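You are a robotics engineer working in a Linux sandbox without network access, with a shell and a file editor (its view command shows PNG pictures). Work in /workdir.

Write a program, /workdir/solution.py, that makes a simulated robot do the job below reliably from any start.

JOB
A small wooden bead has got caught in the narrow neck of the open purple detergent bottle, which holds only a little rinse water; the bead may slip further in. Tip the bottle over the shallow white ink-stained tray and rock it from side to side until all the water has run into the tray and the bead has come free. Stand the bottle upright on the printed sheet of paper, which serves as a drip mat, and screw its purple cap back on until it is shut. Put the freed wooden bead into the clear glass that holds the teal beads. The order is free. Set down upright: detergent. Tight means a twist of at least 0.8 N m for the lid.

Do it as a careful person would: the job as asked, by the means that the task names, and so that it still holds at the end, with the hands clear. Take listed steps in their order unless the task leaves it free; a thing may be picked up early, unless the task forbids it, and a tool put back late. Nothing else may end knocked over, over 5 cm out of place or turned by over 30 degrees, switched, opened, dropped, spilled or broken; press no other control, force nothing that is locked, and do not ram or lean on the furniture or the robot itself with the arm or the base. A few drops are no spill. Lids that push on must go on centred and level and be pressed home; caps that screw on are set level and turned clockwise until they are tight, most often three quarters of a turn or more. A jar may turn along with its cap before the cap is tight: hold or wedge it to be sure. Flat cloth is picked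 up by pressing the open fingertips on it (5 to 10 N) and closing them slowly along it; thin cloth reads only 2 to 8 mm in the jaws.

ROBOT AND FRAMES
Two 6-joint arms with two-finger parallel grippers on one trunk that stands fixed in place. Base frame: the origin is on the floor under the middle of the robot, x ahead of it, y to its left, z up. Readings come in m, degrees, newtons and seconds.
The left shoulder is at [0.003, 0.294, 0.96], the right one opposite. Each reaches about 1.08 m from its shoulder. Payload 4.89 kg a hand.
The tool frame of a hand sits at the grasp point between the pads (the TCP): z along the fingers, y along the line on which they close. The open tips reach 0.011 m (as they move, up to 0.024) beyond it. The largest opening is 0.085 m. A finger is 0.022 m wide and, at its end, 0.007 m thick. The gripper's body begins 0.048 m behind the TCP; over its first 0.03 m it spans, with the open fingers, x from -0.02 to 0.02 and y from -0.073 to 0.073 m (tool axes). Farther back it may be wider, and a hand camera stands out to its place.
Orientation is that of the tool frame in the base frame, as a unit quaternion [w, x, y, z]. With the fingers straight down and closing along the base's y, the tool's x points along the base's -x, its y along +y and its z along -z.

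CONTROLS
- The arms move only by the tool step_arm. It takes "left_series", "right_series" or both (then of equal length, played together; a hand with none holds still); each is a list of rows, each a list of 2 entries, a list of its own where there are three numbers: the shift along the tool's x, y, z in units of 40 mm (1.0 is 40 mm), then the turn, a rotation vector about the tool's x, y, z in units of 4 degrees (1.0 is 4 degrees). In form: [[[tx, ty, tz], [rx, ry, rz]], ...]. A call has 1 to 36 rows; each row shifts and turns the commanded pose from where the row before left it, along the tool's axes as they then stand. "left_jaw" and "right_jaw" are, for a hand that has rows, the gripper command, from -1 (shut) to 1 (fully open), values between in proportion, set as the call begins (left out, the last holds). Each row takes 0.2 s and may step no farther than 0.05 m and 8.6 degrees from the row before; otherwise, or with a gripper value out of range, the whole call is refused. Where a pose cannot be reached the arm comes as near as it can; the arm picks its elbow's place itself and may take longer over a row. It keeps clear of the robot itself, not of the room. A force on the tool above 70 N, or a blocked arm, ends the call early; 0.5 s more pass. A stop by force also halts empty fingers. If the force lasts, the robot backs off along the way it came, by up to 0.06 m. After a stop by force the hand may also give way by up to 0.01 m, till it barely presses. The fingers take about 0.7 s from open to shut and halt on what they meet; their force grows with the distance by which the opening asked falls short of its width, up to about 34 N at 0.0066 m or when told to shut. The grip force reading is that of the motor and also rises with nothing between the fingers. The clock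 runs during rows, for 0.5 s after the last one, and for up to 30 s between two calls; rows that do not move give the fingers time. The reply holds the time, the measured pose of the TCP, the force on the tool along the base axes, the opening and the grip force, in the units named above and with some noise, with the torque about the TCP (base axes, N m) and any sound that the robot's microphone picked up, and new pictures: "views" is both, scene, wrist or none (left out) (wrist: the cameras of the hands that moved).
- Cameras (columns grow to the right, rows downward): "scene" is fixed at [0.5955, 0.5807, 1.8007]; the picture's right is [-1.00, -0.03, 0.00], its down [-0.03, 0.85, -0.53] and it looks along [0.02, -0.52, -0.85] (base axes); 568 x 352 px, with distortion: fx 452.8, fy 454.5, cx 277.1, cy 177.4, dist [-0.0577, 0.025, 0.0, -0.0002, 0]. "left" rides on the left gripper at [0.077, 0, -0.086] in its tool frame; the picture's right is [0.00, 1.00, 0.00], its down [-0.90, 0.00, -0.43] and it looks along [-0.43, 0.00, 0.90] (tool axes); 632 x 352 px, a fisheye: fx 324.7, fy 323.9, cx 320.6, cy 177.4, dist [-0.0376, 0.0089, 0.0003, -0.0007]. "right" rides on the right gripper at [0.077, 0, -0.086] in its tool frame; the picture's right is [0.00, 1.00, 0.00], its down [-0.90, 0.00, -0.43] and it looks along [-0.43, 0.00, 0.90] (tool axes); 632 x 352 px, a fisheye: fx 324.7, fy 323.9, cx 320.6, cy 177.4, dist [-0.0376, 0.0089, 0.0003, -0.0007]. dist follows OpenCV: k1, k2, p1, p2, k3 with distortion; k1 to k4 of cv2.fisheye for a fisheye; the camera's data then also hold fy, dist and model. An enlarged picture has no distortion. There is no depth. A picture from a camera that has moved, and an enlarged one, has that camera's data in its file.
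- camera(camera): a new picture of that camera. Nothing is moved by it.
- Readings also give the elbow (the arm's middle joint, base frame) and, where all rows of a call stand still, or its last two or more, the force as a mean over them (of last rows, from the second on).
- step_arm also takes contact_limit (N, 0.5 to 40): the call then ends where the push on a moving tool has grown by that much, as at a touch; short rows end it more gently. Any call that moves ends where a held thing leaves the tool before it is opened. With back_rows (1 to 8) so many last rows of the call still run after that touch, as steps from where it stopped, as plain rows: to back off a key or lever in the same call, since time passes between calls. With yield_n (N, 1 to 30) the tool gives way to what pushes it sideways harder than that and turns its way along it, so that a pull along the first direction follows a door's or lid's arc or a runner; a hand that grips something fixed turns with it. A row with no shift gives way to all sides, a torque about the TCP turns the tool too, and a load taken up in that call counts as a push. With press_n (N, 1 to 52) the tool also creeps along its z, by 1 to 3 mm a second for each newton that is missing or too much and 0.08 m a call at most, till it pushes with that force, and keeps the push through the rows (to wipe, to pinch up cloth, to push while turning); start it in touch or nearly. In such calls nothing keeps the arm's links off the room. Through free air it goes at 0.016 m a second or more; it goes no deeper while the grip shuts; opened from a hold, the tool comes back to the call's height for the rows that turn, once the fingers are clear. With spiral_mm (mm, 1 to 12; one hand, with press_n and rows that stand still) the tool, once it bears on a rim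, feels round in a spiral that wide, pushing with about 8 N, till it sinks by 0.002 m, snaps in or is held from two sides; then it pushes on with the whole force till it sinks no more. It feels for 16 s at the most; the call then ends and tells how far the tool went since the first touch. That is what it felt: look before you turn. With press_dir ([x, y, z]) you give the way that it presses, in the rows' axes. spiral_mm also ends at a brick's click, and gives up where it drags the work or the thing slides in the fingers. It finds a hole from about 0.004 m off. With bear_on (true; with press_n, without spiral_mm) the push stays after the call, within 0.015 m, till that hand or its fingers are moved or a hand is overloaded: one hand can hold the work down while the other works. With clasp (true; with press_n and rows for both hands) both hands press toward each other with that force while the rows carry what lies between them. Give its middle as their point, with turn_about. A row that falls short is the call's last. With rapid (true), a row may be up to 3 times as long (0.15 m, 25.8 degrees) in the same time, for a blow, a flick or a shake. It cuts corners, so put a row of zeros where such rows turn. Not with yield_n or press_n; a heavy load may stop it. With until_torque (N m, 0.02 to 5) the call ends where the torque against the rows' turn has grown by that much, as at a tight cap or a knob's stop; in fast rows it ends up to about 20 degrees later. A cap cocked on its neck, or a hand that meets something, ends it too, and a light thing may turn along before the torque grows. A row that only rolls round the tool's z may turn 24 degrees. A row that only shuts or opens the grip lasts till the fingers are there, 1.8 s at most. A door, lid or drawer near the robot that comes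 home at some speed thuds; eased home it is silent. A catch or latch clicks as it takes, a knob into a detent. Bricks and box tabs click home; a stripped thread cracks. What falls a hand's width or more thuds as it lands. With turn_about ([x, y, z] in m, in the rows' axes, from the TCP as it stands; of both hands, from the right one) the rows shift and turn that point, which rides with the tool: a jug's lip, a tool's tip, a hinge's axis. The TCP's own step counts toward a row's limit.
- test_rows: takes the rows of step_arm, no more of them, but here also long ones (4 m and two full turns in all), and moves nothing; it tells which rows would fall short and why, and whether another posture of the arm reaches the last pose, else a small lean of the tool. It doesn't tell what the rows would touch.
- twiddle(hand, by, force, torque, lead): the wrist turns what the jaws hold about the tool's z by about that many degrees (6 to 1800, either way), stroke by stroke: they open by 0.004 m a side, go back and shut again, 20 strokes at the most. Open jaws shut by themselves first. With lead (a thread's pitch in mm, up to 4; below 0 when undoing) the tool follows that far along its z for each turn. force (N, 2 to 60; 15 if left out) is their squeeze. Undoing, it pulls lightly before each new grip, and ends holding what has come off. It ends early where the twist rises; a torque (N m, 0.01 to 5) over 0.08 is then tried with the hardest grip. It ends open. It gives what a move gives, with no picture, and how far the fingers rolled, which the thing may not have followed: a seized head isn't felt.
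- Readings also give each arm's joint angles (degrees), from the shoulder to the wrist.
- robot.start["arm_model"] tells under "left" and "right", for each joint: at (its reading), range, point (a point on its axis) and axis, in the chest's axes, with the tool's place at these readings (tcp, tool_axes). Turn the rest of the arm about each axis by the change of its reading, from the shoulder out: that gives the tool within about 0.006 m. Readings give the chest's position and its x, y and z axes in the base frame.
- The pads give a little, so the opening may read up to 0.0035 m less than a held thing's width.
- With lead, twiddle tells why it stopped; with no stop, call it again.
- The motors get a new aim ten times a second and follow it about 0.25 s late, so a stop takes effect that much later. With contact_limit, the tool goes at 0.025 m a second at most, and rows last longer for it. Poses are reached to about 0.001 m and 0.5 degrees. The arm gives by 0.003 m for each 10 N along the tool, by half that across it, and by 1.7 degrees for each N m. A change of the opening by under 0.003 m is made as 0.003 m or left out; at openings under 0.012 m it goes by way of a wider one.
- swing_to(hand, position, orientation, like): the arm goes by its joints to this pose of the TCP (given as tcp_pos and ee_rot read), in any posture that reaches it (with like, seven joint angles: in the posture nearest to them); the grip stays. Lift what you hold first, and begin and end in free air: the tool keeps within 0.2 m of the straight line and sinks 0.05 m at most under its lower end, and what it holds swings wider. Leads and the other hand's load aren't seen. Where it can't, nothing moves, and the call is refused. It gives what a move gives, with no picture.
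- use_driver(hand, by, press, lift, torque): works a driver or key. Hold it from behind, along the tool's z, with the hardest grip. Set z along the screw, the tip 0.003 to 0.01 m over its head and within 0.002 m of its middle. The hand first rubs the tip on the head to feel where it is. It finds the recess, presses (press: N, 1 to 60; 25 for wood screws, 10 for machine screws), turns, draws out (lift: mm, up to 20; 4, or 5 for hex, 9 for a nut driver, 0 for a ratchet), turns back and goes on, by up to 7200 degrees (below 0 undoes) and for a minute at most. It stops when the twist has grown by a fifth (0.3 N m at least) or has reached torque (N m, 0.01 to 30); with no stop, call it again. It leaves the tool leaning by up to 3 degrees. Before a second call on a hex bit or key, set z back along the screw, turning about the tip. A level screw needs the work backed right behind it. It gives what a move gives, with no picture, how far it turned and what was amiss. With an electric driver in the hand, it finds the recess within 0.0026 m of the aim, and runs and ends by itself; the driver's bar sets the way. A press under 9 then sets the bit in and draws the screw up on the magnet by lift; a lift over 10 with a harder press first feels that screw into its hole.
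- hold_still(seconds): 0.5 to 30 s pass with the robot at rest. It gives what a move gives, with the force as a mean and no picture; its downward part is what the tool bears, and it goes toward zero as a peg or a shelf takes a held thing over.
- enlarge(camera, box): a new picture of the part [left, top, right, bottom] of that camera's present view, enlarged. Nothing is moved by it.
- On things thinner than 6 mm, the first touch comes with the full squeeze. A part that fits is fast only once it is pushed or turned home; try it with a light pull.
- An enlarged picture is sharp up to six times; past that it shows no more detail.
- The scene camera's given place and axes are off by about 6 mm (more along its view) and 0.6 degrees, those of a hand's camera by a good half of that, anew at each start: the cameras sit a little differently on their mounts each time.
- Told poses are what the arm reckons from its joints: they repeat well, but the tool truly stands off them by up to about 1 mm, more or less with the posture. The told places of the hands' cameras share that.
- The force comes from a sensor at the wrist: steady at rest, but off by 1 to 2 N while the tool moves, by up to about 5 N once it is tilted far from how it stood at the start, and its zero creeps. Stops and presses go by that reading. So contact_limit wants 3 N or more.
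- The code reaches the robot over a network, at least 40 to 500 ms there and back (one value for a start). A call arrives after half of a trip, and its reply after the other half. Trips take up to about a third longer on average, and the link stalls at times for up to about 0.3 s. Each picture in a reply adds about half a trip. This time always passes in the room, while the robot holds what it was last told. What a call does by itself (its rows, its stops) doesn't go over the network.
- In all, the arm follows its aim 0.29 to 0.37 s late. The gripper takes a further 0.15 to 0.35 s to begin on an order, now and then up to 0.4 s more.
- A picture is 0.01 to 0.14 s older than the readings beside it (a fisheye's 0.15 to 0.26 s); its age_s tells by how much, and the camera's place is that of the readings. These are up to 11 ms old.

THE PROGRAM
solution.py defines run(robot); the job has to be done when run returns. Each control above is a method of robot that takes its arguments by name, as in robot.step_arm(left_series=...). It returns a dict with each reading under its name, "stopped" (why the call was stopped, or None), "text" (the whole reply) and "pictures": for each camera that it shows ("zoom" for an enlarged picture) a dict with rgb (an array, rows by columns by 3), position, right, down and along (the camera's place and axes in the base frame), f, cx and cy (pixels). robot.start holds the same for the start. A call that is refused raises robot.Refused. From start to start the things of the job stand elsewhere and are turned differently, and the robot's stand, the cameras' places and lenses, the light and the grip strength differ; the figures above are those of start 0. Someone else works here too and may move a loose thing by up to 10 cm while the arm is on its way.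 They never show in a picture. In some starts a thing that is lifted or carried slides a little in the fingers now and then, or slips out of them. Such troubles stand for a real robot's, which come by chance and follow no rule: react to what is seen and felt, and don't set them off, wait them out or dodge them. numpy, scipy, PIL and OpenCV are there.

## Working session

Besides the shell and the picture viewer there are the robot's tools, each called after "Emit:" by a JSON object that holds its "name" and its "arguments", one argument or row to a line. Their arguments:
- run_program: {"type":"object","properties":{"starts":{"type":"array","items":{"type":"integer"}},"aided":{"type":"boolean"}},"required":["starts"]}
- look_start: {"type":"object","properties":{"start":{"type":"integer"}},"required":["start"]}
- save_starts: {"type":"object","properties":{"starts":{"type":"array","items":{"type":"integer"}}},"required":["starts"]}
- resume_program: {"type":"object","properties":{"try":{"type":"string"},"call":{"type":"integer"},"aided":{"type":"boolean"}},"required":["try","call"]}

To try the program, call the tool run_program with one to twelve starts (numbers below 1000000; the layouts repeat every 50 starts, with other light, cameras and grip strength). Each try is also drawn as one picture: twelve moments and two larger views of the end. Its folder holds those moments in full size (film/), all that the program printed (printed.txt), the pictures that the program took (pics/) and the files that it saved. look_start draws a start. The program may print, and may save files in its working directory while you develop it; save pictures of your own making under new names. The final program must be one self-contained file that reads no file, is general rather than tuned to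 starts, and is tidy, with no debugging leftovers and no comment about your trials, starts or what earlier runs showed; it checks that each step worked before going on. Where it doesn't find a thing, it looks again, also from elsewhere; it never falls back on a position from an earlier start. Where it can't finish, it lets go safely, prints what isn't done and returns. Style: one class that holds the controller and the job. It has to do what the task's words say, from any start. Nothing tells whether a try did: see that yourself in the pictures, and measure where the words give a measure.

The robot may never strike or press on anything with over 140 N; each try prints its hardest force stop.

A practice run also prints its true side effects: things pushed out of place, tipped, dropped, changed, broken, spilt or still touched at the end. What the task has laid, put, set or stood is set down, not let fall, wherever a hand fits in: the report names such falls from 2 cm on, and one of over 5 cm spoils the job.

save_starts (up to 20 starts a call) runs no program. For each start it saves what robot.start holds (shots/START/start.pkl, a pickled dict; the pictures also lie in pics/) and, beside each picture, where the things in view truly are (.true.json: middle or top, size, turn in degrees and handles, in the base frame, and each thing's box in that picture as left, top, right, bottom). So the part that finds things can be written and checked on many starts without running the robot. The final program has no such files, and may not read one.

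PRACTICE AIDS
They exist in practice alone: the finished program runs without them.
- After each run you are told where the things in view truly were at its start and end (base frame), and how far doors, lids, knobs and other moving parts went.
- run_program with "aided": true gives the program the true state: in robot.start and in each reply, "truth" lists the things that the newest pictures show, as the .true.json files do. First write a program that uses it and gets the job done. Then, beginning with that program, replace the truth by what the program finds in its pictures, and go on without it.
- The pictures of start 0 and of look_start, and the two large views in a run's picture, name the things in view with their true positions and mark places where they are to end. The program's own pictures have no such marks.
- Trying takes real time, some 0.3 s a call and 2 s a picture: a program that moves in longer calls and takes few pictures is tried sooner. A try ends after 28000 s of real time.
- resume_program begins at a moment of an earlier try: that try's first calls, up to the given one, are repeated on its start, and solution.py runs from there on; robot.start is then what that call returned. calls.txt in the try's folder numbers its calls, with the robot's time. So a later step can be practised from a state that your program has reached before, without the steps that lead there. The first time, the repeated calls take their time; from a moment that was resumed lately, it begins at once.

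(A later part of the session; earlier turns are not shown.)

```bash
cd /workdir; sed -n 1,345p src/e_job.py
```

```text
    # ------------------------------------------------------------ taking hold and letting go

    def reach_for(self, hand, name, grip, opening=OPEN):
        """Goes to stand off a grip on a thing and looks again; tells whether the thing is still there."""
        planned = self.at[name] @ grip
        self.set_jaws(hand, opening)
        self.go_to_any(hand, (planned @ shifted(z=-STANDOFF))[None])
        if not self.locate(name, self.look(*sorted({hand, 'left'}))):
            return False
        shift, turn = steps_of(np.array([planned, self.at[name] @ grip]))
        return np.linalg.norm(shift) < 0.015 and np.linalg.norm(turn) < 10

    def close_on(self, hand, name, grip, width):
        """Moves in from the standoff and grips; tells whether the fingers hold something of that width."""
        pose, opening = self.pose_of(name), min(self.opening(hand), OPEN)
        goal = pose @ grip
        back = goal @ shifted(z=place(np.linalg.inv(goal) @ self.tool(hand))[2])
        if not self.follow(hand, [back, goal @ shifted(z=-0.03)], 0.4) and not self.follow(
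                hand, [goal], 0.15, contact_limit=8):
            self.set_jaws(hand, 0)
            if abs(self.opening(hand) - width) < 0.006:
                self.held[hand] = name, np.linalg.inv(pose) @ self.tool(hand)
                self.at.pop(name, None)
                return True
            self.set_jaws(hand, opening)
        self.move(hand, [back], 0.4)
        return False

    def let_go(self, hand, opening=OPEN, standoff=STANDOFF):
        """Opens the fingers and draws them back."""
        name, pose = self.held[hand][0], self.held_pose(hand)
        self.held[hand] = None
        if name == 'bead':      # the fingers may be inside the glass
            opening, standoff = 0.025, 0.12
        if name != 'cap' or not self.capped:
            lies = self.holds(hand) and name in LYING and not upright(pose)
            self.at[name] = pose if lies else standing(*middle_of(name, pose)[:2], yaw_of(pose))
            if name in LYING and not self.holds(hand):
                self.fallen.add(name)
        self.set_jaws(hand, opening)
        self.move(hand, [self.tool(hand) @ shifted(z=-standoff)], 0.4)

    def hovering(self, hand, lift=CARRY_LIFT):
        """The tool's pose that holds the thing in a hand upright above the desk."""
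        pose = self.held_pose(hand)
        return standing(*place(pose)[:2], yaw_of(pose), lift) @ self.held[hand][1]

    def set_down(self, hand, opening=OPEN):
        """Sets the held thing on the desk below the hand."""
        if self.held[hand][0] == 'bottle' and (hand == 'right' or 'bottle' in self.fallen):
            self.check_grip(hand, self.look(hand))
        if upright(self.held_pose(hand)):
            self.follow(hand, [self.hovering(hand)], 0.15, contact_limit=8)
        if not self.touch_down(hand, CARRY_LIFT + 0.015):
            raise RuntimeError(f'the {self.held[hand][0]} did not meet the desk')
        self.let_go(hand, opening)

    def plan_transfer(self, hand, name, spots, costs, width, opening, grips, grip_costs):
        """The cheapest grip and spot with which a hand can move a thing; None if there are none."""
        def room_at(poses, **world):
            fingers = self.room(hand, poses, (name,), opening, (), **world)
            return np.where(fingers > 0.002, self.approach_room(hand, poses, name, opening, **world), -1)

        room = room_at(self.at[name] @ grips)
        start = shifted(z=CARRY_LIFT if upright(self.at[name]) else FALLEN_LIFT) @ self.at[name]
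        lifted = shifted(z=CARRY_LIFT)
        grips, grip_costs = grips[room > 0.004], (grip_costs + 150 * np.maximum(0.025 - room, 0))[room > 0.004]
        cost = costs[:, None] + grip_costs
        for share in np.linspace(0, 1, 5):
            joints = joints_for(hand, between(start, lifted @ spots, share)[:, None] @ grips)
            cost[~(allowed(joints, 6) & (joints[..., 2] > 18 + 12 * share))] = np.inf
        spot, grip = np.unravel_index(np.argsort(cost, axis=None)[:min(np.isfinite(cost).sum(), 4000)], cost.shape)
        able = room_at(spots[spot] @ grips[grip], things={name: FAR}) > 0.012
        for spot, grip in list(zip(spots[spot[able]], grips[grip[able]]))[:60]:
            if (room_at((spot @ grip)[None], things={name: spot}) > 0.005
                    and self.carry_route(hand, (name, grip), start, lifted @ spot, opening=width) is not None):
                return grip, spot
        return None

    def transfer(self, name, spots, costs, *holds):
        """Tries to move a thing to one of the spots, by whichever hand and way of holding; tells if there was a way."""
        if self.held['left']:
            raise RuntimeError(f'no hand is free for the {name}')
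        for (width, opening, grips, grip_costs), hand in itertools.product(holds, ('left', 'right')):
            self.park(OTHER[hand])
            plan = self.plan_transfer(hand, name, spots, costs, width, opening, grips, grip_costs)
            if plan:
                break
        else:
            return False
        grip, spot = plan
        if self.reach_for(hand, name, grip, opening) and self.close_on(hand, name, grip, width):
            lift = CARRY_LIFT if upright(self.held_pose(hand)) else FALLEN_LIFT
            self.move(hand, [shifted(z=lift) @ self.tool(hand)], 0.15)
            if name == 'bottle' and name in self.fallen:
                self.check_grip(hand, self.look(hand))
            path = self.carry_route(hand, self.held[hand], self.held_pose(hand), shifted(z=CARRY_LIFT) @ spot)
            self.move(hand, [shifted(z=CARRY_LIFT - lift) @ self.tool(hand)] if path is None else path, 0.5)
            self.set_down(hand, opening)
        if hand == 'right':
            self.park(hand)
        return True

    # ------------------------------------------------------------ handling the bottle

    def turn_bottle(self):
        """Stands the bottle with its handle toward the right hand; a fallen one is best held aslant by the handle."""
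        bottle = self.at['bottle']
        spots, room = self.bottle_spots()
        costs = (6 * np.linalg.norm(place(spots) - place(bottle), axis=1) + turn_between(bottle, spots) / 150
                 + np.abs(joints_for('right', spots @ HANDLE_GRIP)[:, 4] + 90) / 100 + 40 * np.maximum(0.05 - room, 0))
        heading, pitch, roll = grid(np.arange(0, 360, 15), (0, 18, 35, 55, 70), (0, 180))
        grips = shifted(z=RIM_Z + 0.008) @ pointing(heading, pitch) @ turned('z', roll) @ shifted(z=-0.003)
        neck = 2 * CAP_R if self.capped else NECK_WIDTH, OPEN, grips, np.abs(pitch - 55) / 30
        heading, pitch, roll = grid((125, 138, 180, 222, 235), (5, 25), (0, 180))
        grips = shifted(HANDLE_LINE[1, 0], 0, HANDLE_Z) @ pointing(heading, pitch) @ turned('z', roll)
        handle = HANDLE_WIDTH, 0.046, grips @ shifted(z=-0.003), pitch / 30
        if not self.transfer('bottle', spots, costs, *((neck, handle) if upright(bottle) else (handle, neck))):
            raise RuntimeError('no way to move the bottle')

    def grip_handle(self):
        """The right hand takes the bottle by its handle where it was last seen; tells whether that worked."""
        if (self.handle_room(self.at['bottle']) < 0.012 or not self.reach_for('right', 'bottle', HANDLE_GRIP)
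                or not self.close_on('right', 'bottle', HANDLE_GRIP, HANDLE_WIDTH)):
            return False
        pictures = self.look('left', 'right')
        self.check_grip('right', pictures, stands=True)
        self.look_round(pictures[:1])
        return True

    def take_handle(self):
        """Finds the bottle, turns its handle into reach if need be, and takes it while the left camera looks on."""
        for _ in range(8):
            way = joints_for('right', self.at['bottle'] @ HANDLE_GRIP @ shifted(z=np.array([0, -STANDOFF])))
            self.look_round(self.search('bottle', 0.36, 70, other=np.vstack([way[allowed(way)], self.joints('right')])))
            if not upright(self.at['bottle']) or self.handle_room(self.at['bottle'], other=()) < 0.015:
                self.turn_bottle()
            elif self.grip_handle():
                return
        raise RuntimeError('could not take the bottle by its handle')

    def lift_bottle(self, lift=CARRY_LIFT):
        """Lifts the bottle till it hangs upright at that height, however it slides in the fingers."""
        for _ in range(4):
            goal = self.hovering('right', lift)
            self.make_way(goal[None], place(goal))
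            self.move('right', [goal], 0.15)
            self.check_grip('right', self.look('right'))
            if apply(self.held_pose('right'), SKINS['bottle'])[:, 2].min() > DESK_Z + lift - 0.007:
                return
        raise RuntimeError('the bottle keeps sliding in the fingers')

    def make_way(self, path, target):
        """Takes the left arm out of the right one's path, if possible to where it can look on."""
        if self.room('right', path, spare=0).min() < min(0.02, self.room('right', path, spare=0, other=()).min()):
            try:
                self.view('desk', target, 0.5, 55, joints_for('right', path))
            except RuntimeError:
                self.park('left')

    def carry_to_any(self, spots, lift=CARRY_LIFT):
        """The right hand carries the bottle to the first spot that it has a way to; tells whether there was one."""
        for spot in spots:
            goal = shifted(z=lift) @ spot
            path = self.carry_route('right', self.held['right'], self.held_pose('right'), goal, other=())
            if path is not None:
                self.make_way(path[::-4], place(spot))
                self.move('right', path, 0.5)
                return True
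        return False

    def stand_bottle(self, *needs):
        """The right hand stands the bottle on a free spot of the desk that meets as many of the needs as it can."""
        spots, room = self.bottle_spots()
        cost = (2 * np.linalg.norm(place(spots) - place(self.held_pose('right')), axis=1)
                + 40 * np.maximum(0.05 - room, 0) + np.abs(joints_for('right', spots @ HANDLE_GRIP)[:, 4] + 90) / 100)
        if self.can_cap in needs:
            cost += np.maximum(45 - np.nan_to_num(joints_for('left', spots @ ABOVE_NECK)[:, 2]), 0) / 20
        for count in range(len(needs), -1, -1):
            if self.carry_to_any(spot for spot in spots[np.argsort(cost)]
                                 if all(need(spot) for need in reversed(needs[:count]))):
                self.set_down('right')
                self.park('right')
                return
        raise RuntimeError('no free place to stand the bottle')

    # ------------------------------------------------------------ emptying the bottle

    def tipped(self, course, roll, swing, height):
        """Tool poses with the bottle rolled over by roll and swung about its spout, which is at height over the desk.

        course is the tray's middle, the hand's heading, the side that it rolls to, and how far it points down.
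        Upright, the bottle is beside the tray; the spout comes over the tray before it points down.
        """
        middle, heading, side, pitch = course
        roll, swing = np.broadcast_arrays(roll, swing)
        lean = np.interp(roll, (0, 70, 115, 155), (0, pitch, pitch, 10))
        tilt = turned('z', heading + 180 + swing) @ turned('y', -lean) @ turned('x', side * roll)
        short = np.interp(roll, (0, 45, 75, 105, 140), (0.18, 0.065, 0.025, 0.02, 0))
        spout = middle - short[:, None] * turned('z', heading + 90 * side)[:2, 0]
        return shifted(*spout.T, DESK_Z + height) @ tilt @ shifted(z=-SPOUT_Z) @ self.held['right'][1]

    def spout_heights(self, course):
        """For each of the rolls, the least height of the spout that keeps the hand and the bottle off the things."""
        skin = apply(np.linalg.inv(self.held['right'][1]), SKINS['bottle'])
        balls = np.concatenate([LINK_BALLS[3], finger_balls(HANDLE_WIDTH), np.pad(skin, ((0, 0), (0, 1)))])
        heights, sag = np.zeros(len(ROLLS)), np.interp(ROLLS, (50, 90), (0.03, 0))[:, None]
        for swing in (0, -ROCK_SWING, ROCK_SWING):
            centres = apply(self.tipped(course, ROLLS, swing * (ROLLS > BEAD_ROLL - 6), 0), balls[:, :3])
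            for name, margin in (('desk', 0.016 + sag / 7), ('furniture', 0.02), ('tray', 0.016 + sag),
                                 ('glass', 0.02 + sag), ('cap', 0.02 + sag)):
                lift = lift_over(BLOCKS[name], apply(np.linalg.inv(self.at[name]), centres), balls[:, 3] + margin)
                heights = np.maximum(heights, lift.max(1))
        for index in range(len(ROLLS) - 2, -1, -1):
            heights[index] = max(heights[index], heights[index + 1] - 0.012)
        for index in range(1, len(ROLLS)):
            heights[index] = max(heights[index], heights[index - 1] - 0.03)
        return heights

    def pour_poses(self, course, roll, swing=0.0):
        return self.tipped(course, roll, swing, np.interp(roll, ROLLS, self.spout_heights(course)))

    def plan_pour(self):
        """The course that pours from lowest, with the bottle well over the desk; and the path to its start."""
        options, middle, grip = [], place(self.at['tray'])[:2], self.held['right'][1]
        for heading, side, pitch in zip(*grid(np.arange(-30, 120, 10), (-1, 1), (3, 12, 25, 40))):
            course = middle, heading, side, pitch
            if not allowed(joints_for('right', self.tipped(course, ROLLS[15:], 0, 0.08))).all():
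                continue
            rolled = self.pour_poses(course, ROLLS)
            rocked = self.pour_poses(course, *grid((BEAD_ROLL, POUR_ROLL - 10), (-ROCK_SWING, ROCK_SWING)))
            if min(*self.room_along('right', rolled, 8, other=()), *self.room('right', rocked, other=())) > 0.012:
                lengthwise = abs(np.sin(np.radians(heading - yaw_of(self.at['tray']))))
                height = np.interp((0, 103, 135, 150), ROLLS, self.spout_heights(course)) @ (0.1, 0.5, 0.25, 0.25)
                brink = max(0, 0.1 - self.over_desk(middle_of('bottle', rolled @ np.linalg.inv(grip))).min())
                options.append((height + 0.25 * brink - 0.006 * lengthwise, len(options), course))
        for _, _, course in sorted(options)[:12]:
            start = self.pour_poses(course, [0.0])[0] @ np.linalg.inv(grip)
            path = self.carry_route('right', self.held['right'], self.held_pose('right'), start, other=())
            if path is not None:
                return course, path
        raise RuntimeError('no room to tip the bottle over the tray')

    def tip(self, course, roll, pace):
        """Rolls the bottle on from where it is."""
        rolls = np.linspace(0, POUR_ROLL, 168)
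        alike = (self.tipped(course, rolls, 0, 0)[:, :3, :3] * self.tool('right')[:3, :3]).sum((1, 2))
        self.move('right', self.pour_poses(course, np.linspace(rolls[alike.argmax()], roll, 24)), pace)

    def check_aim(self, course):
        """Makes sure that the tray is still in its place, and that the bottle has not slid too far to go on."""
        pictures, held = self.look('left', 'right'), self.held['right']
        if self.has_moved('tray', pictures[:1]):
            raise RuntimeError('the tray has been moved')
        seen = self.check_grip('right', pictures[1:])
        slide = apply(HANDLE_GRIP @ np.linalg.inv(self.held['right'][1]), SKINS['bottle']) - SKINS['bottle']
        if (not seen or np.linalg.norm(slide, axis=1).mean() > 0.03
                or self.room_along('right', self.pour_poses(course, ROLLS), 0).min() < 0):
            self.held['right'] = held       # so that the hand goes back the way it came
            raise RuntimeError('the bottle has slid in the fingers')

    def pour(self):
        """Tips the held bottle over the tray and rocks it, first for the bead and then for the water."""
        course, path = self.plan_pour()
        poses = np.concatenate([path[::8], self.pour_poses(course, np.linspace(0, POUR_ROLL, 6))])
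        self.view('tray', place(self.at['tray']), 0.42, 60, joints_for('right', poses),
                  joints_for('right', self.pour_poses(course, (70, BEAD_ROLL))))
        self.check_aim(course)
        self.move('right', path, 0.5)
        wave, swell = np.sin(np.linspace(0, 4 * np.pi, 49)), np.sin(np.linspace(0, 2 * np.pi, 49)) ** 2
        try:
            for roll, pace in ((70, 0.6), (90, 0.4), (BEAD_ROLL, 0.2), (126, 0.2), (145, 0.2), (POUR_ROLL, 0.2)):
                self.check_aim(course)
                self.tip(course, roll, pace)
                if roll == BEAD_ROLL:
                    self.move('right', self.pour_poses(course, BEAD_ROLL, ROCK_SWING * wave), 0.5)
            self.move('right', self.pour_poses(course, POUR_ROLL - 25 * swell, ROCK_SWING * wave), 0.7)
            self.emptied = True
        finally:
            if self.holds('right'):
                self.tip(course, 0, 0.55)
                self.check_grip('right', self.look('right'))

    def empty_bottle(self):
        if not self.emptied:
            self.search('tray', 0.35, 75)
            self.take_handle()
            self.lift_bottle()
            self.pour()
            self.stand_bottle(self.can_fetch_cap, self.can_cap)
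        try:
            self.at.setdefault('bead', self.at['tray'])
            self.search('bead', 0.25, 85)
        except RuntimeError:
            self.emptied = False        # the bead may still be in the bottle
            raise

    # ------------------------------------------------------------ capping

    def can_fetch_cap(self, spot):
        """Whether, with the bottle at spot, the left hand can get at the cap and the right one at the handle."""
        return (self.handle_room(spot, other=(), things={'bottle': spot}) > 0.018
                and self.ways_to_cap(CAP_GRIPS, spot) >= 4)

    def can_cap(self, spot):
        """Whether the left hand can work from above on a bottle that the right hand holds at spot."""
        world = {'things': {'bottle': spot}, 'other': joints_for('right', spot @ HANDLE_GRIP)[None]}
        return (allowed(world['other']) and joints_for('left', spot @ ABOVE_NECK)[2] > 22 and np.sort(
            self.room('left', spot @ shifted(z=RIM_Z) @ CAP_GRIPS, ('bottle', 'cap'), OPEN, (), **world))[2] > 0.012)

    def make_sure(self, *needs):
        """Stands the bottle elsewhere unless its place meets the first of the needs."""
        if not needs[0](self.at['bottle']):
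            self.take_handle()
            self.lift_bottle()
            self.stand_bottle(*needs)

    def take_cap(self):
        for _ in range(6):
            self.search('cap', 0.3, 80)
            room = self.approach_room('left', self.at['cap'] @ CAP_GRIPS, 'cap')
            roll = np.abs(joints_for('left', self.at['cap'] @ CAP_GRIPS)[:, 5] - WOUND_BACK / 2)
            grip = CAP_GRIPS[np.argmax(np.where(room > 0, np.minimum(room, 0.04) - roll / 1e4, -1))]
            if (room.max() > 0.008 and self.reach_for('left', 'cap', grip)
                    and self.close_on('left', 'cap', grip, 2 * CAP_R)):
                return
        raise RuntimeError('could not pick up the cap')

    def carry_cap(self):
        """Carries the cap low over the desk toward the bottle, and lifts it where it is far from the desk's edges."""
        self.move('left', [self.hovering('left')], 0.4)
        start, grip = self.held_pose('left'), self.held['left'][1]
        spots = (self.cap_spots()[:, None] @ turned('z', np.arange(0, 360, 30))).reshape(-1, 4, 4)
        rising = shifted(z=np.linspace(CARRY_LIFT, CAP_HOVER, 8))[:, None] @ spots
        room, wound = self.room('left', rising @ grip, ('desk',)).min(0), joints_for('left', spots @ grip)[:, 5]
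        cost = (np.linalg.norm(place(spots) - place(self.at['bottle']), axis=1) + (WOUND_BACK - wound) / 1000
                + 5 * np.maximum(0.2 - self.over_desk(place(spots)), 0) + 15 * np.maximum(0.04 - room, 0))
        able = np.flatnonzero((room > 0.02) & (np.abs(wound - self.joints('left')[5]) < 150))
        for index in able[np.argsort(cost[able])][:6]:
            path = self.carry_route('left', self.held['left'], start, rising[0, index], touch=('desk',))
            if path is not None:
                self.move('left', path, 0.5)
                self.move('left', rising[:, index] @ grip, 0.6)
                return
```

```bash
cd /workdir; sed -n 345,690p src/e_job.py
```

```text
    def wound_back(self, height, grip):
        """The left tool's pose with the cap level at height on the bottle's axis, and its last joint wound back."""
        cap = standing(*place(self.pose_of('bottle') @ shifted(z=RIM_Z))[:2], 0, height)
        return cap @ turned('z', WOUND_BACK - joints_for('left', cap @ grip)[5]) @ grip

    def cap_height(self):
        return place(self.held_pose('left'))[2] - DESK_Z

    def lift_cap_off(self):
        self.move('left', [shifted(z=CAP_HOVER - self.cap_height()) @ self.tool('left')], 0.3, contact_limit=15)
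        self.capped = False

    def bring_cap(self):
        """The left hand brings the cap over the neck, and the right one takes the handle."""
        if self.can_cap(self.at['bottle']):
            self.go_to_any('left', self.wound_back(CAP_HOVER, self.held['left'][1])[None])
            if self.grip_handle():
                return
        self.make_sure(self.can_cap)
        self.take_handle()
        self.go_to_any('left', self.wound_back(CAP_HOVER, self.held['left'][1])[None])

    def seat_cap(self):
        """Sets the cap on the neck, down to the thread."""
        for _ in range(4):
            pictures = self.look('left', 'right')
            self.check_cap(pictures[0])
            self.check_grip('right', pictures, stands=True)
            self.move('left', [self.wound_back(z, self.held['left'][1]) for z in (CAP_HOVER, SPOUT_Z + 0.01)], 0.2)
            self.touch_down('left', 0.06)
            if self.cap_height() > RIM_Z + 0.008:
                self.play('left', [STILL] * 10, press_n=8, spiral_mm=7)
            if abs(self.cap_height() - RIM_Z) < 0.015 and self.holds('left'):
                self.capped = True
                return
            self.lift_cap_off()
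        raise RuntimeError('the cap did not go on the neck')

    def regrip_cap(self):
        """Takes hold of the cap on the neck."""
        grip = np.linalg.inv(self.pose_of('cap')) @ self.wound_back(CAP_SHUT_Z, CAP_GRIPS[0])
        self.set_jaws('left', OPEN)
        self.go_to_any('left', (self.pose_of('cap') @ grip @ shifted(z=-0.06))[None])
        if not self.close_on('left', 'cap', grip, 2 * CAP_R):
            self.capped = False
            raise RuntimeError('the cap is not on the neck')

    def turn_cap(self):
        """Turns the cap clockwise as far as the wrist goes; tells whether it has become tight."""
        self.play('left', [STILL] * 2)
        idle, axis = self.now['left_moment'][2], place(np.linalg.inv(self.held['left'][1])).tolist()
        self.play('left', [[[0, 0, 0], [0, 0, 2.5]]] * int((self.joints('left')[5] + WOUND_BACK) / 10),
                  press_n=8, until_torque=0.3, turn_about=axis)
        while self.now['left_moment'][2] - idle < TIGHT and self.joints('left')[5] > -WOUND_BACK and self.holds('left'):
            self.play('left', [[[0, 0, 0], [0, 0, 0.75]], STILL], turn_about=axis)
        return self.now['left_moment'][2] - idle >= TIGHT

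    def cap_bottle(self):
        fresh = not self.capped
        if fresh:
            self.search('cap', 0.3, 80)
            self.make_sure(self.can_fetch_cap, self.can_cap)
            self.take_cap()
            self.carry_cap()
            self.bring_cap()
            self.seat_cap()
            if place(self.held['left'][1])[2] > CAP_H - 0.004:      # it has slid down to the fingertips
                self.let_go('left', standoff=0.06)
        else:
            self.make_sure(self.can_cap)
            self.take_handle()
        for stroke in range(3):
            if not self.held['left']:
                self.regrip_cap()
            tight, turn = self.turn_cap(), WOUND_BACK - self.joints('left')[5]
            if tight and fresh and stroke == 0 and turn < 150:
                self.move('left', self.held_pose('left') @ turned('z', np.linspace(0, turn, 24)) @ self.held['left'][1])
                self.lift_cap_off()
                raise RuntimeError('the cap was cocked on the neck')
            self.let_go('left', standoff=0.06)
            if tight:
                return
        raise RuntimeError('the cap did not get tight')

    # ------------------------------------------------------------ the paper

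    def overhang(self, poses):
        """How far the foot of the bottle reaches over the paper's edge; negative where it lies within."""
        skin = apply(np.linalg.inv(self.at['paper']) @ poses, SKINS['bottle'])
        return (np.abs(skin[..., :2]) - PAPER_HALF).max((-1, -2))

    def carry_to_paper(self):
        x, y, yaw = grid(np.arange(-0.04, 0.05, 0.02), np.arange(-0.04, 0.05, 0.02), np.arange(140, 280, 10))
        spots = standing(*place(self.at['paper'] @ shifted(x, y)).T[:2], yaw)
        around = self.room_around('right', apply(spots, SKINS['bottle']), 0, ('bottle', 'desk'), other=())
        free = np.minimum(self.approach_room('right', spots @ HANDLE_GRIP, 'bottle', other=()), around.min(1))
        cost = (30 * np.hypot(x, y) + 30 * self.overhang(spots)
                + np.maximum(35 - joints_for('right', spots @ HANDLE_GRIP)[:, 2], 0) / 20)
        if not self.carry_to_any(spots[free > 0.02][np.argsort(cost[free > 0.02])][:12], PAPER_LIFT):
            raise RuntimeError('no way to the paper')

    def stand_on_paper(self):
        if not self.held['right']:
            self.take_handle()
        lifted = joints_for('right', self.hovering('right', PAPER_LIFT)[None])
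        if 'paper' in self.at:      # by now the bottle may hide it
            self.view('paper', place(self.at['paper']), 0.55, 50, lifted)
        else:
            self.look_round(self.search('paper', 0.55, 50, other=lifted))
        self.lift_bottle(PAPER_LIFT)
        self.carry_to_paper()
        if self.has_moved('paper', self.look('left'), 0.7):
            self.carry_to_paper()
        self.set_down('right')
        pictures = self.look('left', 'right')
        self.has_moved('paper', pictures[:1], 0.7)
        if not self.locate('bottle', pictures) or self.overhang(self.at['bottle']) > 0.01:
            raise RuntimeError('the bottle does not stand on the paper')
        self.park('right')

    # ------------------------------------------------------------ the bead

    def over_foot(self, poses):
        """How high the fingertips are above what the bead lies on."""
        return apply(poses, FINGERTIPS)[..., 2].min(-1) - place(self.at['bead'])[2] + BEAD_R

    def bead_grips(self):
        """Tool poses round the bead, and their costs: best from straight above, centred, far from the tray's wall."""
        heading, pitch, x, y = grid(np.arange(0, 360, 10), (90, 70, 110, 45), (0, -0.005, 0.005), (0, -0.004, 0.004))
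        poses = self.at['bead'] @ pointing(heading, pitch) @ shifted(x, y, -0.016)
        lift = np.maximum(0.002 - self.over_foot(poses), 0)
        poses = shifted(z=lift) @ poses
        outside = beside(BLOCKS['tray'], apply(np.linalg.inv(self.at['tray']) @ poses, FINGERTIPS))[..., 0]
        wall = (-outside if self.inside('tray', self.at['bead']) else outside).min(1)
        cost = (400 * (np.maximum(0.014 - wall, 0) + 2 * np.maximum(0.009 - wall, 0) + lift)
                + 120 * np.abs(x) + 500 * np.abs(y) + np.abs(pitch - 90) / 15)
        clear = self.approach_room('left', poses, 'tray', BEAD_OPENING, 0.05) > 0.008
        return poses[clear], cost[clear]

    def roll_bead(self):
        """Rolls the bead away from the tray's wall, under the shut fingertips."""
        x, y, _ = place(self.at['tray']) - place(self.at['bead'])
        heading = np.degrees(np.arctan2(y, x)) + (0 if self.inside('tray', self.at['bead']) else 180)
        away = shifted(*place(self.at['bead'])) @ turned('z', heading + self.random.uniform(-30, 30))
        self.move('left', [shifted(z=0.025) @ self.tool('left')], 0.3)
        self.set_jaws('left', 0)
        across, pitch = grid(np.arange(0, 360, 30), (90, 70, 110))
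        poses = away @ shifted(-0.007, 0, 0.023) @ pointing(across, pitch) @ shifted(z=-0.024)
        wedge = np.maximum(-poses[:, :3, 2] @ away[:3, 0], 0)       # fingers that slant toward the wall lose the bead
        cost = 4 * np.abs(np.sin(np.radians(across))) + np.abs(pitch - 90) / 8 + 20 * wedge
        clear = self.room('left', poses) > 0.004
        self.go_to_any('left', poses[clear], cost[clear] + self.random.uniform(0, 2, clear.sum()))
        if self.touch_down('left', 0.018, 3):
            self.move('left', [shifted(*0.028 * away[:2, 0], -0.0004) @ self.tool('left')], 0.1)

    def pinch_bead(self):
        """Shuts the fingers on the bead, unless the tray's rim keeps them from it; tells whether they hold it."""
        poses, cost = self.bead_grips()
        grip = np.linalg.inv(self.at['bead']) @ poses[self.go_to_any('left', poses @ shifted(z=-0.05), cost)]
        if not self.locate('bead', self.look('left'), 0.02):
            return False
        self.move('left', shifted(z=np.array([0.03, 0.016])) @ self.at['bead'] @ grip, 0.3)
        self.touch_down('left', 0.027, 3)
        if self.over_foot(self.tool('left')) > 0.007:
            self.roll_bead()
            return False
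        self.move('left', [shifted(z=0.0035) @ self.tool('left')], 0.2)
        self.set_jaws('left', 0)
        return self.holds('left')

    def take_bead(self):
        """Picks the bead up; tells False if it lies in the glass already."""
        for _ in range(8):
            self.set_jaws('left', BEAD_OPENING)
            pictures = self.search('bead', 0.25, 85)
            self.locate('tray', pictures)
            self.has_moved('glass', pictures)
            if self.inside('glass', self.at['bead']):
                return False
            if self.pinch_bead():
                self.held['left'] = 'bead', np.linalg.inv(self.at['bead']) @ self.tool('left')
            self.move('left', [shifted(z=0.04) @ self.tool('left')], 0.3)
            if self.held['left']:
                return True
        raise RuntimeError('could not pick up the bead')

    def bring_bead(self):
        """Brings the bead over the glass."""
        for _ in range(3):
            planned = self.at['glass']
            poses = planned @ shifted(z=GLASS_H + 0.05) @ pointing(np.arange(0, 360, 15), 90)
            room = np.minimum(self.room('left', poses), self.room('left', poses @ shifted(z=0.07), ('glass',)))
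            self.go_to_any('left', poses[room > 0.015])
            if not self.locate('glass', self.look('left')):
                self.search('glass', 0.3, 80)
            elif np.linalg.norm(place(self.at['glass']) - place(planned)) < 0.02:
                return
        raise RuntimeError('could not get over the glass')

    def lower_bead(self):
        """Takes the bead as deep into the glass as the hand goes, and lets it go there."""
        above = self.tool('left')
        above[:2, 3] = place(self.at['glass'])[:2]
        self.move('left', [above, above @ shifted(z=0.04)], 0.3)
        self.touch_down('left', 0.06, 3)
        if not self.holds('left') or place(self.held_pose('left'))[2] > DESK_Z + GLASS_H - 0.023:
            self.move('left', [above], 0.3)
            raise RuntimeError('the bead did not get down into the glass')
        self.move('left', [shifted(z=0.003) @ self.tool('left')], 0.2)
        self.let_go('left')
        if not self.locate('bead', self.look('left')) or not self.inside('glass', self.at['bead']):
            raise RuntimeError('the bead does not show in the glass')

    def move_bead(self):
        self.search('glass', 0.3, 80)
        if self.take_bead():
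            self.bring_bead()
            self.lower_bead()

    # ------------------------------------------------------------ things that have fallen

    def ways_to_cap(self, grips, bottle, hands=('left',)):
        """How many of some grips on the cap are clear, with the bottle at a given pose."""
        poses, world = self.at['cap'] @ grips, {'other': (), 'things': {'bottle': bottle}}
        return np.sum([self.approach_room(hand, poses, 'cap', **world) > 0.018 for hand in hands])

    def free_cap(self):
        """Stands the bottle where it is not in the way to the fallen cap."""
        before, most = self.at['bottle'], self.ways_to_cap(CAP_SLANTS, FAR, OTHER)
        if not most:
            raise RuntimeError('the cap lies out of reach')
        self.make_sure(lambda spot: np.linalg.norm(place(spot) - place(before)) > 0.15,
                       lambda spot: self.ways_to_cap(CAP_SLANTS, spot, OTHER) >= 0.9 * most)

    def turn_cap_over(self):
        """Stands the cap on its open end; if that is too far a turn, lays it where a slanting hand can take it next."""
        spots = (self.cap_spots()[:48, None] @ turned('z', np.arange(0, 360, 30))).reshape(-1, 4, 4)
        grips = spots @ LYING['cap'] @ CAP_SLANTS[:2, None]
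        room = self.approach_room('left', grips, 'cap', other=(), things={'cap': FAR})
        laid = spots[room.max(0) > 0.015, None] @ LYING['cap'] @ turned('z', np.arange(0, 180, 30))
        spots = np.concatenate([spots, laid.reshape(-1, 4, 4)])
        costs = (turn_between(self.at['cap'], spots) / 150 + 6 * ~upright(spots)
                 + 2 * np.linalg.norm(place(spots) - place(self.at['cap']), axis=1))
        if not self.transfer('cap', spots, costs, (2 * CAP_R, OPEN, CAP_SLANTS, 0)):
            self.free_cap()

    def stand_up(self):
        """Finds what has fallen, and stands it upright again."""
        for name in sorted(self.fallen):
            for _ in range(8):
                self.look_round(self.search(name, 0.36, 75))
                if upright(self.at[name]) and (name == 'bottle' or self.ways_to_cap(CAP_GRIPS, FAR) >= 4):
                    self.fallen.remove(name)
                    break
                self.turn_cap_over() if name == 'cap' else self.turn_bottle()
            else:
                raise RuntimeError(f'could not stand the {name} up')

    # ------------------------------------------------------------ the whole job

    def survey(self):
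        """Finds the desk, and on it the things that the arms have to mind."""
        x, y, yaw = grid(np.arange(-0.15, 0.25, 0.02), np.arange(-0.15, 0.2, 0.02), np.arange(-8, 9, 2))
        corners = standing(0.27, 0.295, -45) @ shifted(x, y) @ turned('z', yaw)
        for aside in (0, 15, -15):
            for hand in ('right', 'left'):
                pose = turned('z', aside) @ SURVEY[hand]
                pose[:3, 3] = place(SURVEY[hand])
                self.call('swing_to', hand=hand, position=place(pose).tolist(),
                          orientation=np.roll(Rotation.from_matrix(pose[:3, :3]).as_quat(), 1).tolist(),
                          like=np.insert(joints_for(hand, pose), 2, 0).tolist())
            pictures = self.look('left', 'right')
            desk, score = match('desk', pictures[:1], corners, 0.02)
            if score > 0.6:
                self.at['desk'] = self.at['furniture'] = desk
                break
        else:
            raise RuntimeError('the desk is nowhere to be seen')
        for name, count in (('bottle', 2), ('cap', 2), ('tray', 1), ('glass', 1)):
            self.locate(name, pictures[:count], ANYWHERE)
        for name in ('bottle', 'cap', 'tray', 'glass'):
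            if name not in self.at:
                self.search(name, 0.45, 70)

    def put_aside(self):
        """Lays the cap on a free place of the desk, or the bead into the tray."""
        name, grip = self.held['left']
        if name == 'bead':
            spots = self.at['tray'] @ shifted(z=TRAY_FLOOR + BEAD_R) @ turned('z', np.arange(0, 360, 30))
        else:
            spots = (self.cap_spots()[:, None] @ turned('z', np.arange(0, 360, 60))).reshape(-1, 4, 4)
        poses = shifted(z=0.04) @ spots @ grip
        room = self.room('left', poses, ('desk', 'tray') if name == 'bead' else ('desk',), OPEN)
        self.go_to_any('left', poses[room > 0.03], -40 * np.minimum(room[room > 0.03], 0.08))
        self.touch_down('left', 0.06, 3)
        self.let_go('left')

    def clear_hands(self):
        """Sets down what the hands hold, and takes them out of the way."""
        for hand in ('left', 'right'):
            if self.held[hand] and (not self.holds(hand) or self.held[hand][0] == 'cap' and self.capped):
                self.let_go(hand, standoff=0.06)
            elif self.held[hand] and not upright(self.held_pose(hand)) and self.held[hand][0] in self.fallen:
                self.set_down(hand)
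            elif self.held[hand] and self.held[hand][0] != 'bottle':
                self.put_aside()
            elif self.held[hand] and place(self.held_pose(hand))[2] < DESK_Z + 0.004:
                self.let_go(hand)
            elif self.held[hand]:
                self.set_down(hand) if hand == 'left' else self.stand_bottle()
        for hand in ('left', 'right'):
            self.park(hand)

    def run(self):
        steps = [(self.survey, 'finding the things'), (self.empty_bottle, 'emptying the bottle into the tray'),
                 (self.cap_bottle, 'screwing the cap on'), (self.stand_on_paper, 'standing the bottle on the paper'),
                 (self.move_bead, 'putting the bead into the glass'), (self.clear_hands, 'taking the hands away')]
        failures = 0
        while steps and failures < 5:
            try:
                if failures:
                    self.clear_hands()
                    self.stand_up()
                steps[0][0]()
                steps, failures = steps[1:], 0
            except Exception as trouble:
                print(f'Trouble in {steps[0][1]}: {trouble}.')
                failures += 1
        if steps:
                self.clear_hands()
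            print('Not done:', '; '.join(text for _, text in steps) + '.')


def run(robot):
    Job(robot).run()
```

```bash
cd /workdir; cat dev/sagx.py dev/sagx.sh dev/tr.py dev/replay.py; ls runs/076_start200; cat runs/076_start200/printed.txt | tail -20; sed -n 190,205p runs/076_start200/calls.txt | cut -c1-260
```

```text
"""how much of the bottle's carry paths would touch a thing if the bottle had sagged"""
from fake import *
dense=np.concatenate([oval(-.083,.083,.046,z,3.5,40) for z in (0,.02,.05)]+[oval(-.05,.05,.025,0,3.5,16)])
class C(Sim):
    def follow(s,hand,path,pace=1.0,**o):
        h=s.held[hand]
        if h and h[0]=='bottle' and len(path)==48:
            B=path@np.linalg.inv(h[1]); step=np.r_[0,np.linalg.norm(steps_of(B)[0],axis=1)]
            low=place(B)[:,2]-DESK_Z; row=[round(step.sum(),2),round(float((step*(low>.06)).sum()),2),round(float(low.max()),2)]
            for pitch,drop in ((9,.025),(22,.035)):
                S=B@(shifted(.07,0,.157-drop)@turned('y',-pitch)@shifted(-.07,0,-.157) if hand=='right' else shifted(z=-drop))
                P=apply(S,dense); P[...,2]+=np.maximum(DESK_Z-P[...,2].min(1),0)[:,None]
                hit=np.min([distance_to(BLOCKS[k],apply(np.linalg.inv(s.at[k]),P)).min(1) for k in ('tray','glass','cap') if k in s.at],0)<0.002
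                row.append(round(float((step*hit).sum()),2))
            import inspect
            s.rows.append(([f.function for f in inspect.stack(0) if f.function in('transfer','pour','stand_bottle','carry_to_paper')][0],row))
        return super().follow(hand,path,pace,**o)
out=[]
for n in range(int(sys.argv[1]),int(sys.argv[2])):
    j=C(Fake(n%40,np.random.default_rng(n) if n>=40 else None)); j.rows=[]; j.random=np.random.default_rng(n); j.move_bead=lambda:None; buf=io.StringIO(); t=time.time()
    with contextlib.redirect_stdout(buf): j.run()
    out.append((n,buf.getvalue(),j.rows,time.time()-t))
import pickle; pickle.dump(out,open(f'/tmp/sag{sys.argv[1]}.pkl','wb'))
export OMP_NUM_THREADS=1 OPENBLAS_NUM_THREADS=1
python3 sagx.py 0 20 & python3 sagx.py 20 40; wait
python3 - <<'P'
import pickle,numpy as np
R=pickle.load(open('/tmp/sag0.pkl','rb'))+pickle.load(open('/tmp/sag20.pkl','rb'))
for n,t,_,_ in R:
    if t: print(n,t[:200])
print('cpu %.1f'%np.mean([r[3] for r in R]))
for k in ('transfer','pour','stand_bottle','carry_to_paper'):
    A=np.array([[n]+r for n,_,rows,_ in R for w,r in rows if w==k])
    print(k,len(A),'length %.2f high %.2f'%(A[:,1].sum(),A[:,2].sum()),'max>.1:',(A[:,3]>.1).sum(),'hit small %.2f big %.2f'%(A[:,4].sum(),A[:,5].sum()),A[A[:,4]>0,0].astype(int).tolist(),A[A[:,5]>0,0].astype(int).tolist())
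P
import pickle,sys,numpy as np
np.set_printoptions(suppress=True,precision=2,linewidth=200)
def trace(run): return pickle.load(open(f'/workdir/runs/{run}/trace.pkl','rb'))
if __name__=='__main__':
    run,a,b,h=sys.argv[1],int(sys.argv[2]),int(sys.argv[3]),sys.argv[4]
    for t in trace(run):
        n=t['now']
        if a<=t['count']<=b and not t['where'].endswith('look'):
            b_=[x for x in n.get('truth') or [] if x['name']==(sys.argv[5] if len(sys.argv)>5 else 'laundry detergent')]
            print(t['count'],'%.0f'%n['t'],t['where'][-24:],np.round(n[h+'_tcp_pos'],3).tolist(),'F',np.array(n[h+'_force']),'M',np.array(n[h+'_moment']),'w',n[h+'_grip_width'],n[h+'_gripper_force'],(b_[0]['centre'],b_[0].get('tilt')) if b_ else '')
"""replay a logged run up to a call with that run's own solution.py"""
import pickle,sys,numpy as np,types
from common import load
def replay(run,upto,source=None):
    G={}; exec(compile(open(source or f'/workdir/runs/{run}/solution.py').read(),'sol','exec'),G)
    T=pickle.load(open(f'/workdir/runs/{run}/trace.pkl','rb')); L=pickle.load(open(f'/workdir/runs/{run}/looks.pkl','rb'))
    shots={}
    for e in L:
        for i,(h,p) in enumerate(e['shots'].items()): shots[e['count']-len(e['shots'])+1+i]={h:p}
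    class Stop(BaseException): pass
    class R:
        class Refused(Exception): pass
        n=0; start=load(int(run.split('start')[1])%50); calls=[]
        def __getattr__(s,name):
            def f(**a):
                s.n+=1; s.calls.append((name,a,j.tool('left'),j.tool('right')))
                if s.n>=upto: raise Stop
                return dict(T[s.n-1]['now'],pictures=shots.get(s.n,{}))
            return f
    r=R(); j=G['Job'](r)
    try: j.run()
    except Stop: pass
    return j,r.calls,G
def path_of(call,G):
    name,a,l,r=call; h='left' if 'left_series' in a else 'right'; P=[l if h=='left' else r]
    for t,w in a[h+'_series']:
        D=G['shifted'](*np.multiply(t,.04)); D[:3,:3]=G['Rotation'].from_rotvec(np.multiply(w,4),degrees=True).as_matrix(); P.append(P[-1]@D)
    return np.array(P)
calls.txt
dev.txt
film
film.png
looks.pkl
pics
printed.txt
solution.py
trace.pkl
Trouble in emptying the bottle into the tray: the bottle has slid in the fingers.
Trouble in emptying the bottle into the tray: the right arm was stopped (stopped in row 21 (right hand): the held thing left the tool; the commanded pose is now the measured one).
Trouble in putting the bead into the glass: the left arm was stopped (stopped in row 23 (left hand): the held thing left the tool; the commanded pose is now the measured one).
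Trouble in putting the bead into the glass: the bead is nowhere to be seen.
Trouble in putting the bead into the glass: the bead is nowhere to be seen.
Trouble in putting the bead into the glass: the bead is nowhere to be seen.
Trouble in putting the bead into the glass: the bead is nowhere to be seen.
Not done: putting the bead into the glass; taking the hands away.
190 489.9 s step_arm
191 494.4 s step_arm
192 494.5 s camera
193 496.6 s step_arm
194 499.3 s step_arm
195 500.6 s step_arm
196 502.7 s step_arm
197 504.9 s step_arm
198 509.9 s step_arm
199 512.0 s hold_still
200 514.3 s step_arm
201 517.6 s step_arm
202 521.0 s step_arm
203 522.3 s step_arm
204 525.5 s step_arm
205 525.6 s camera
```

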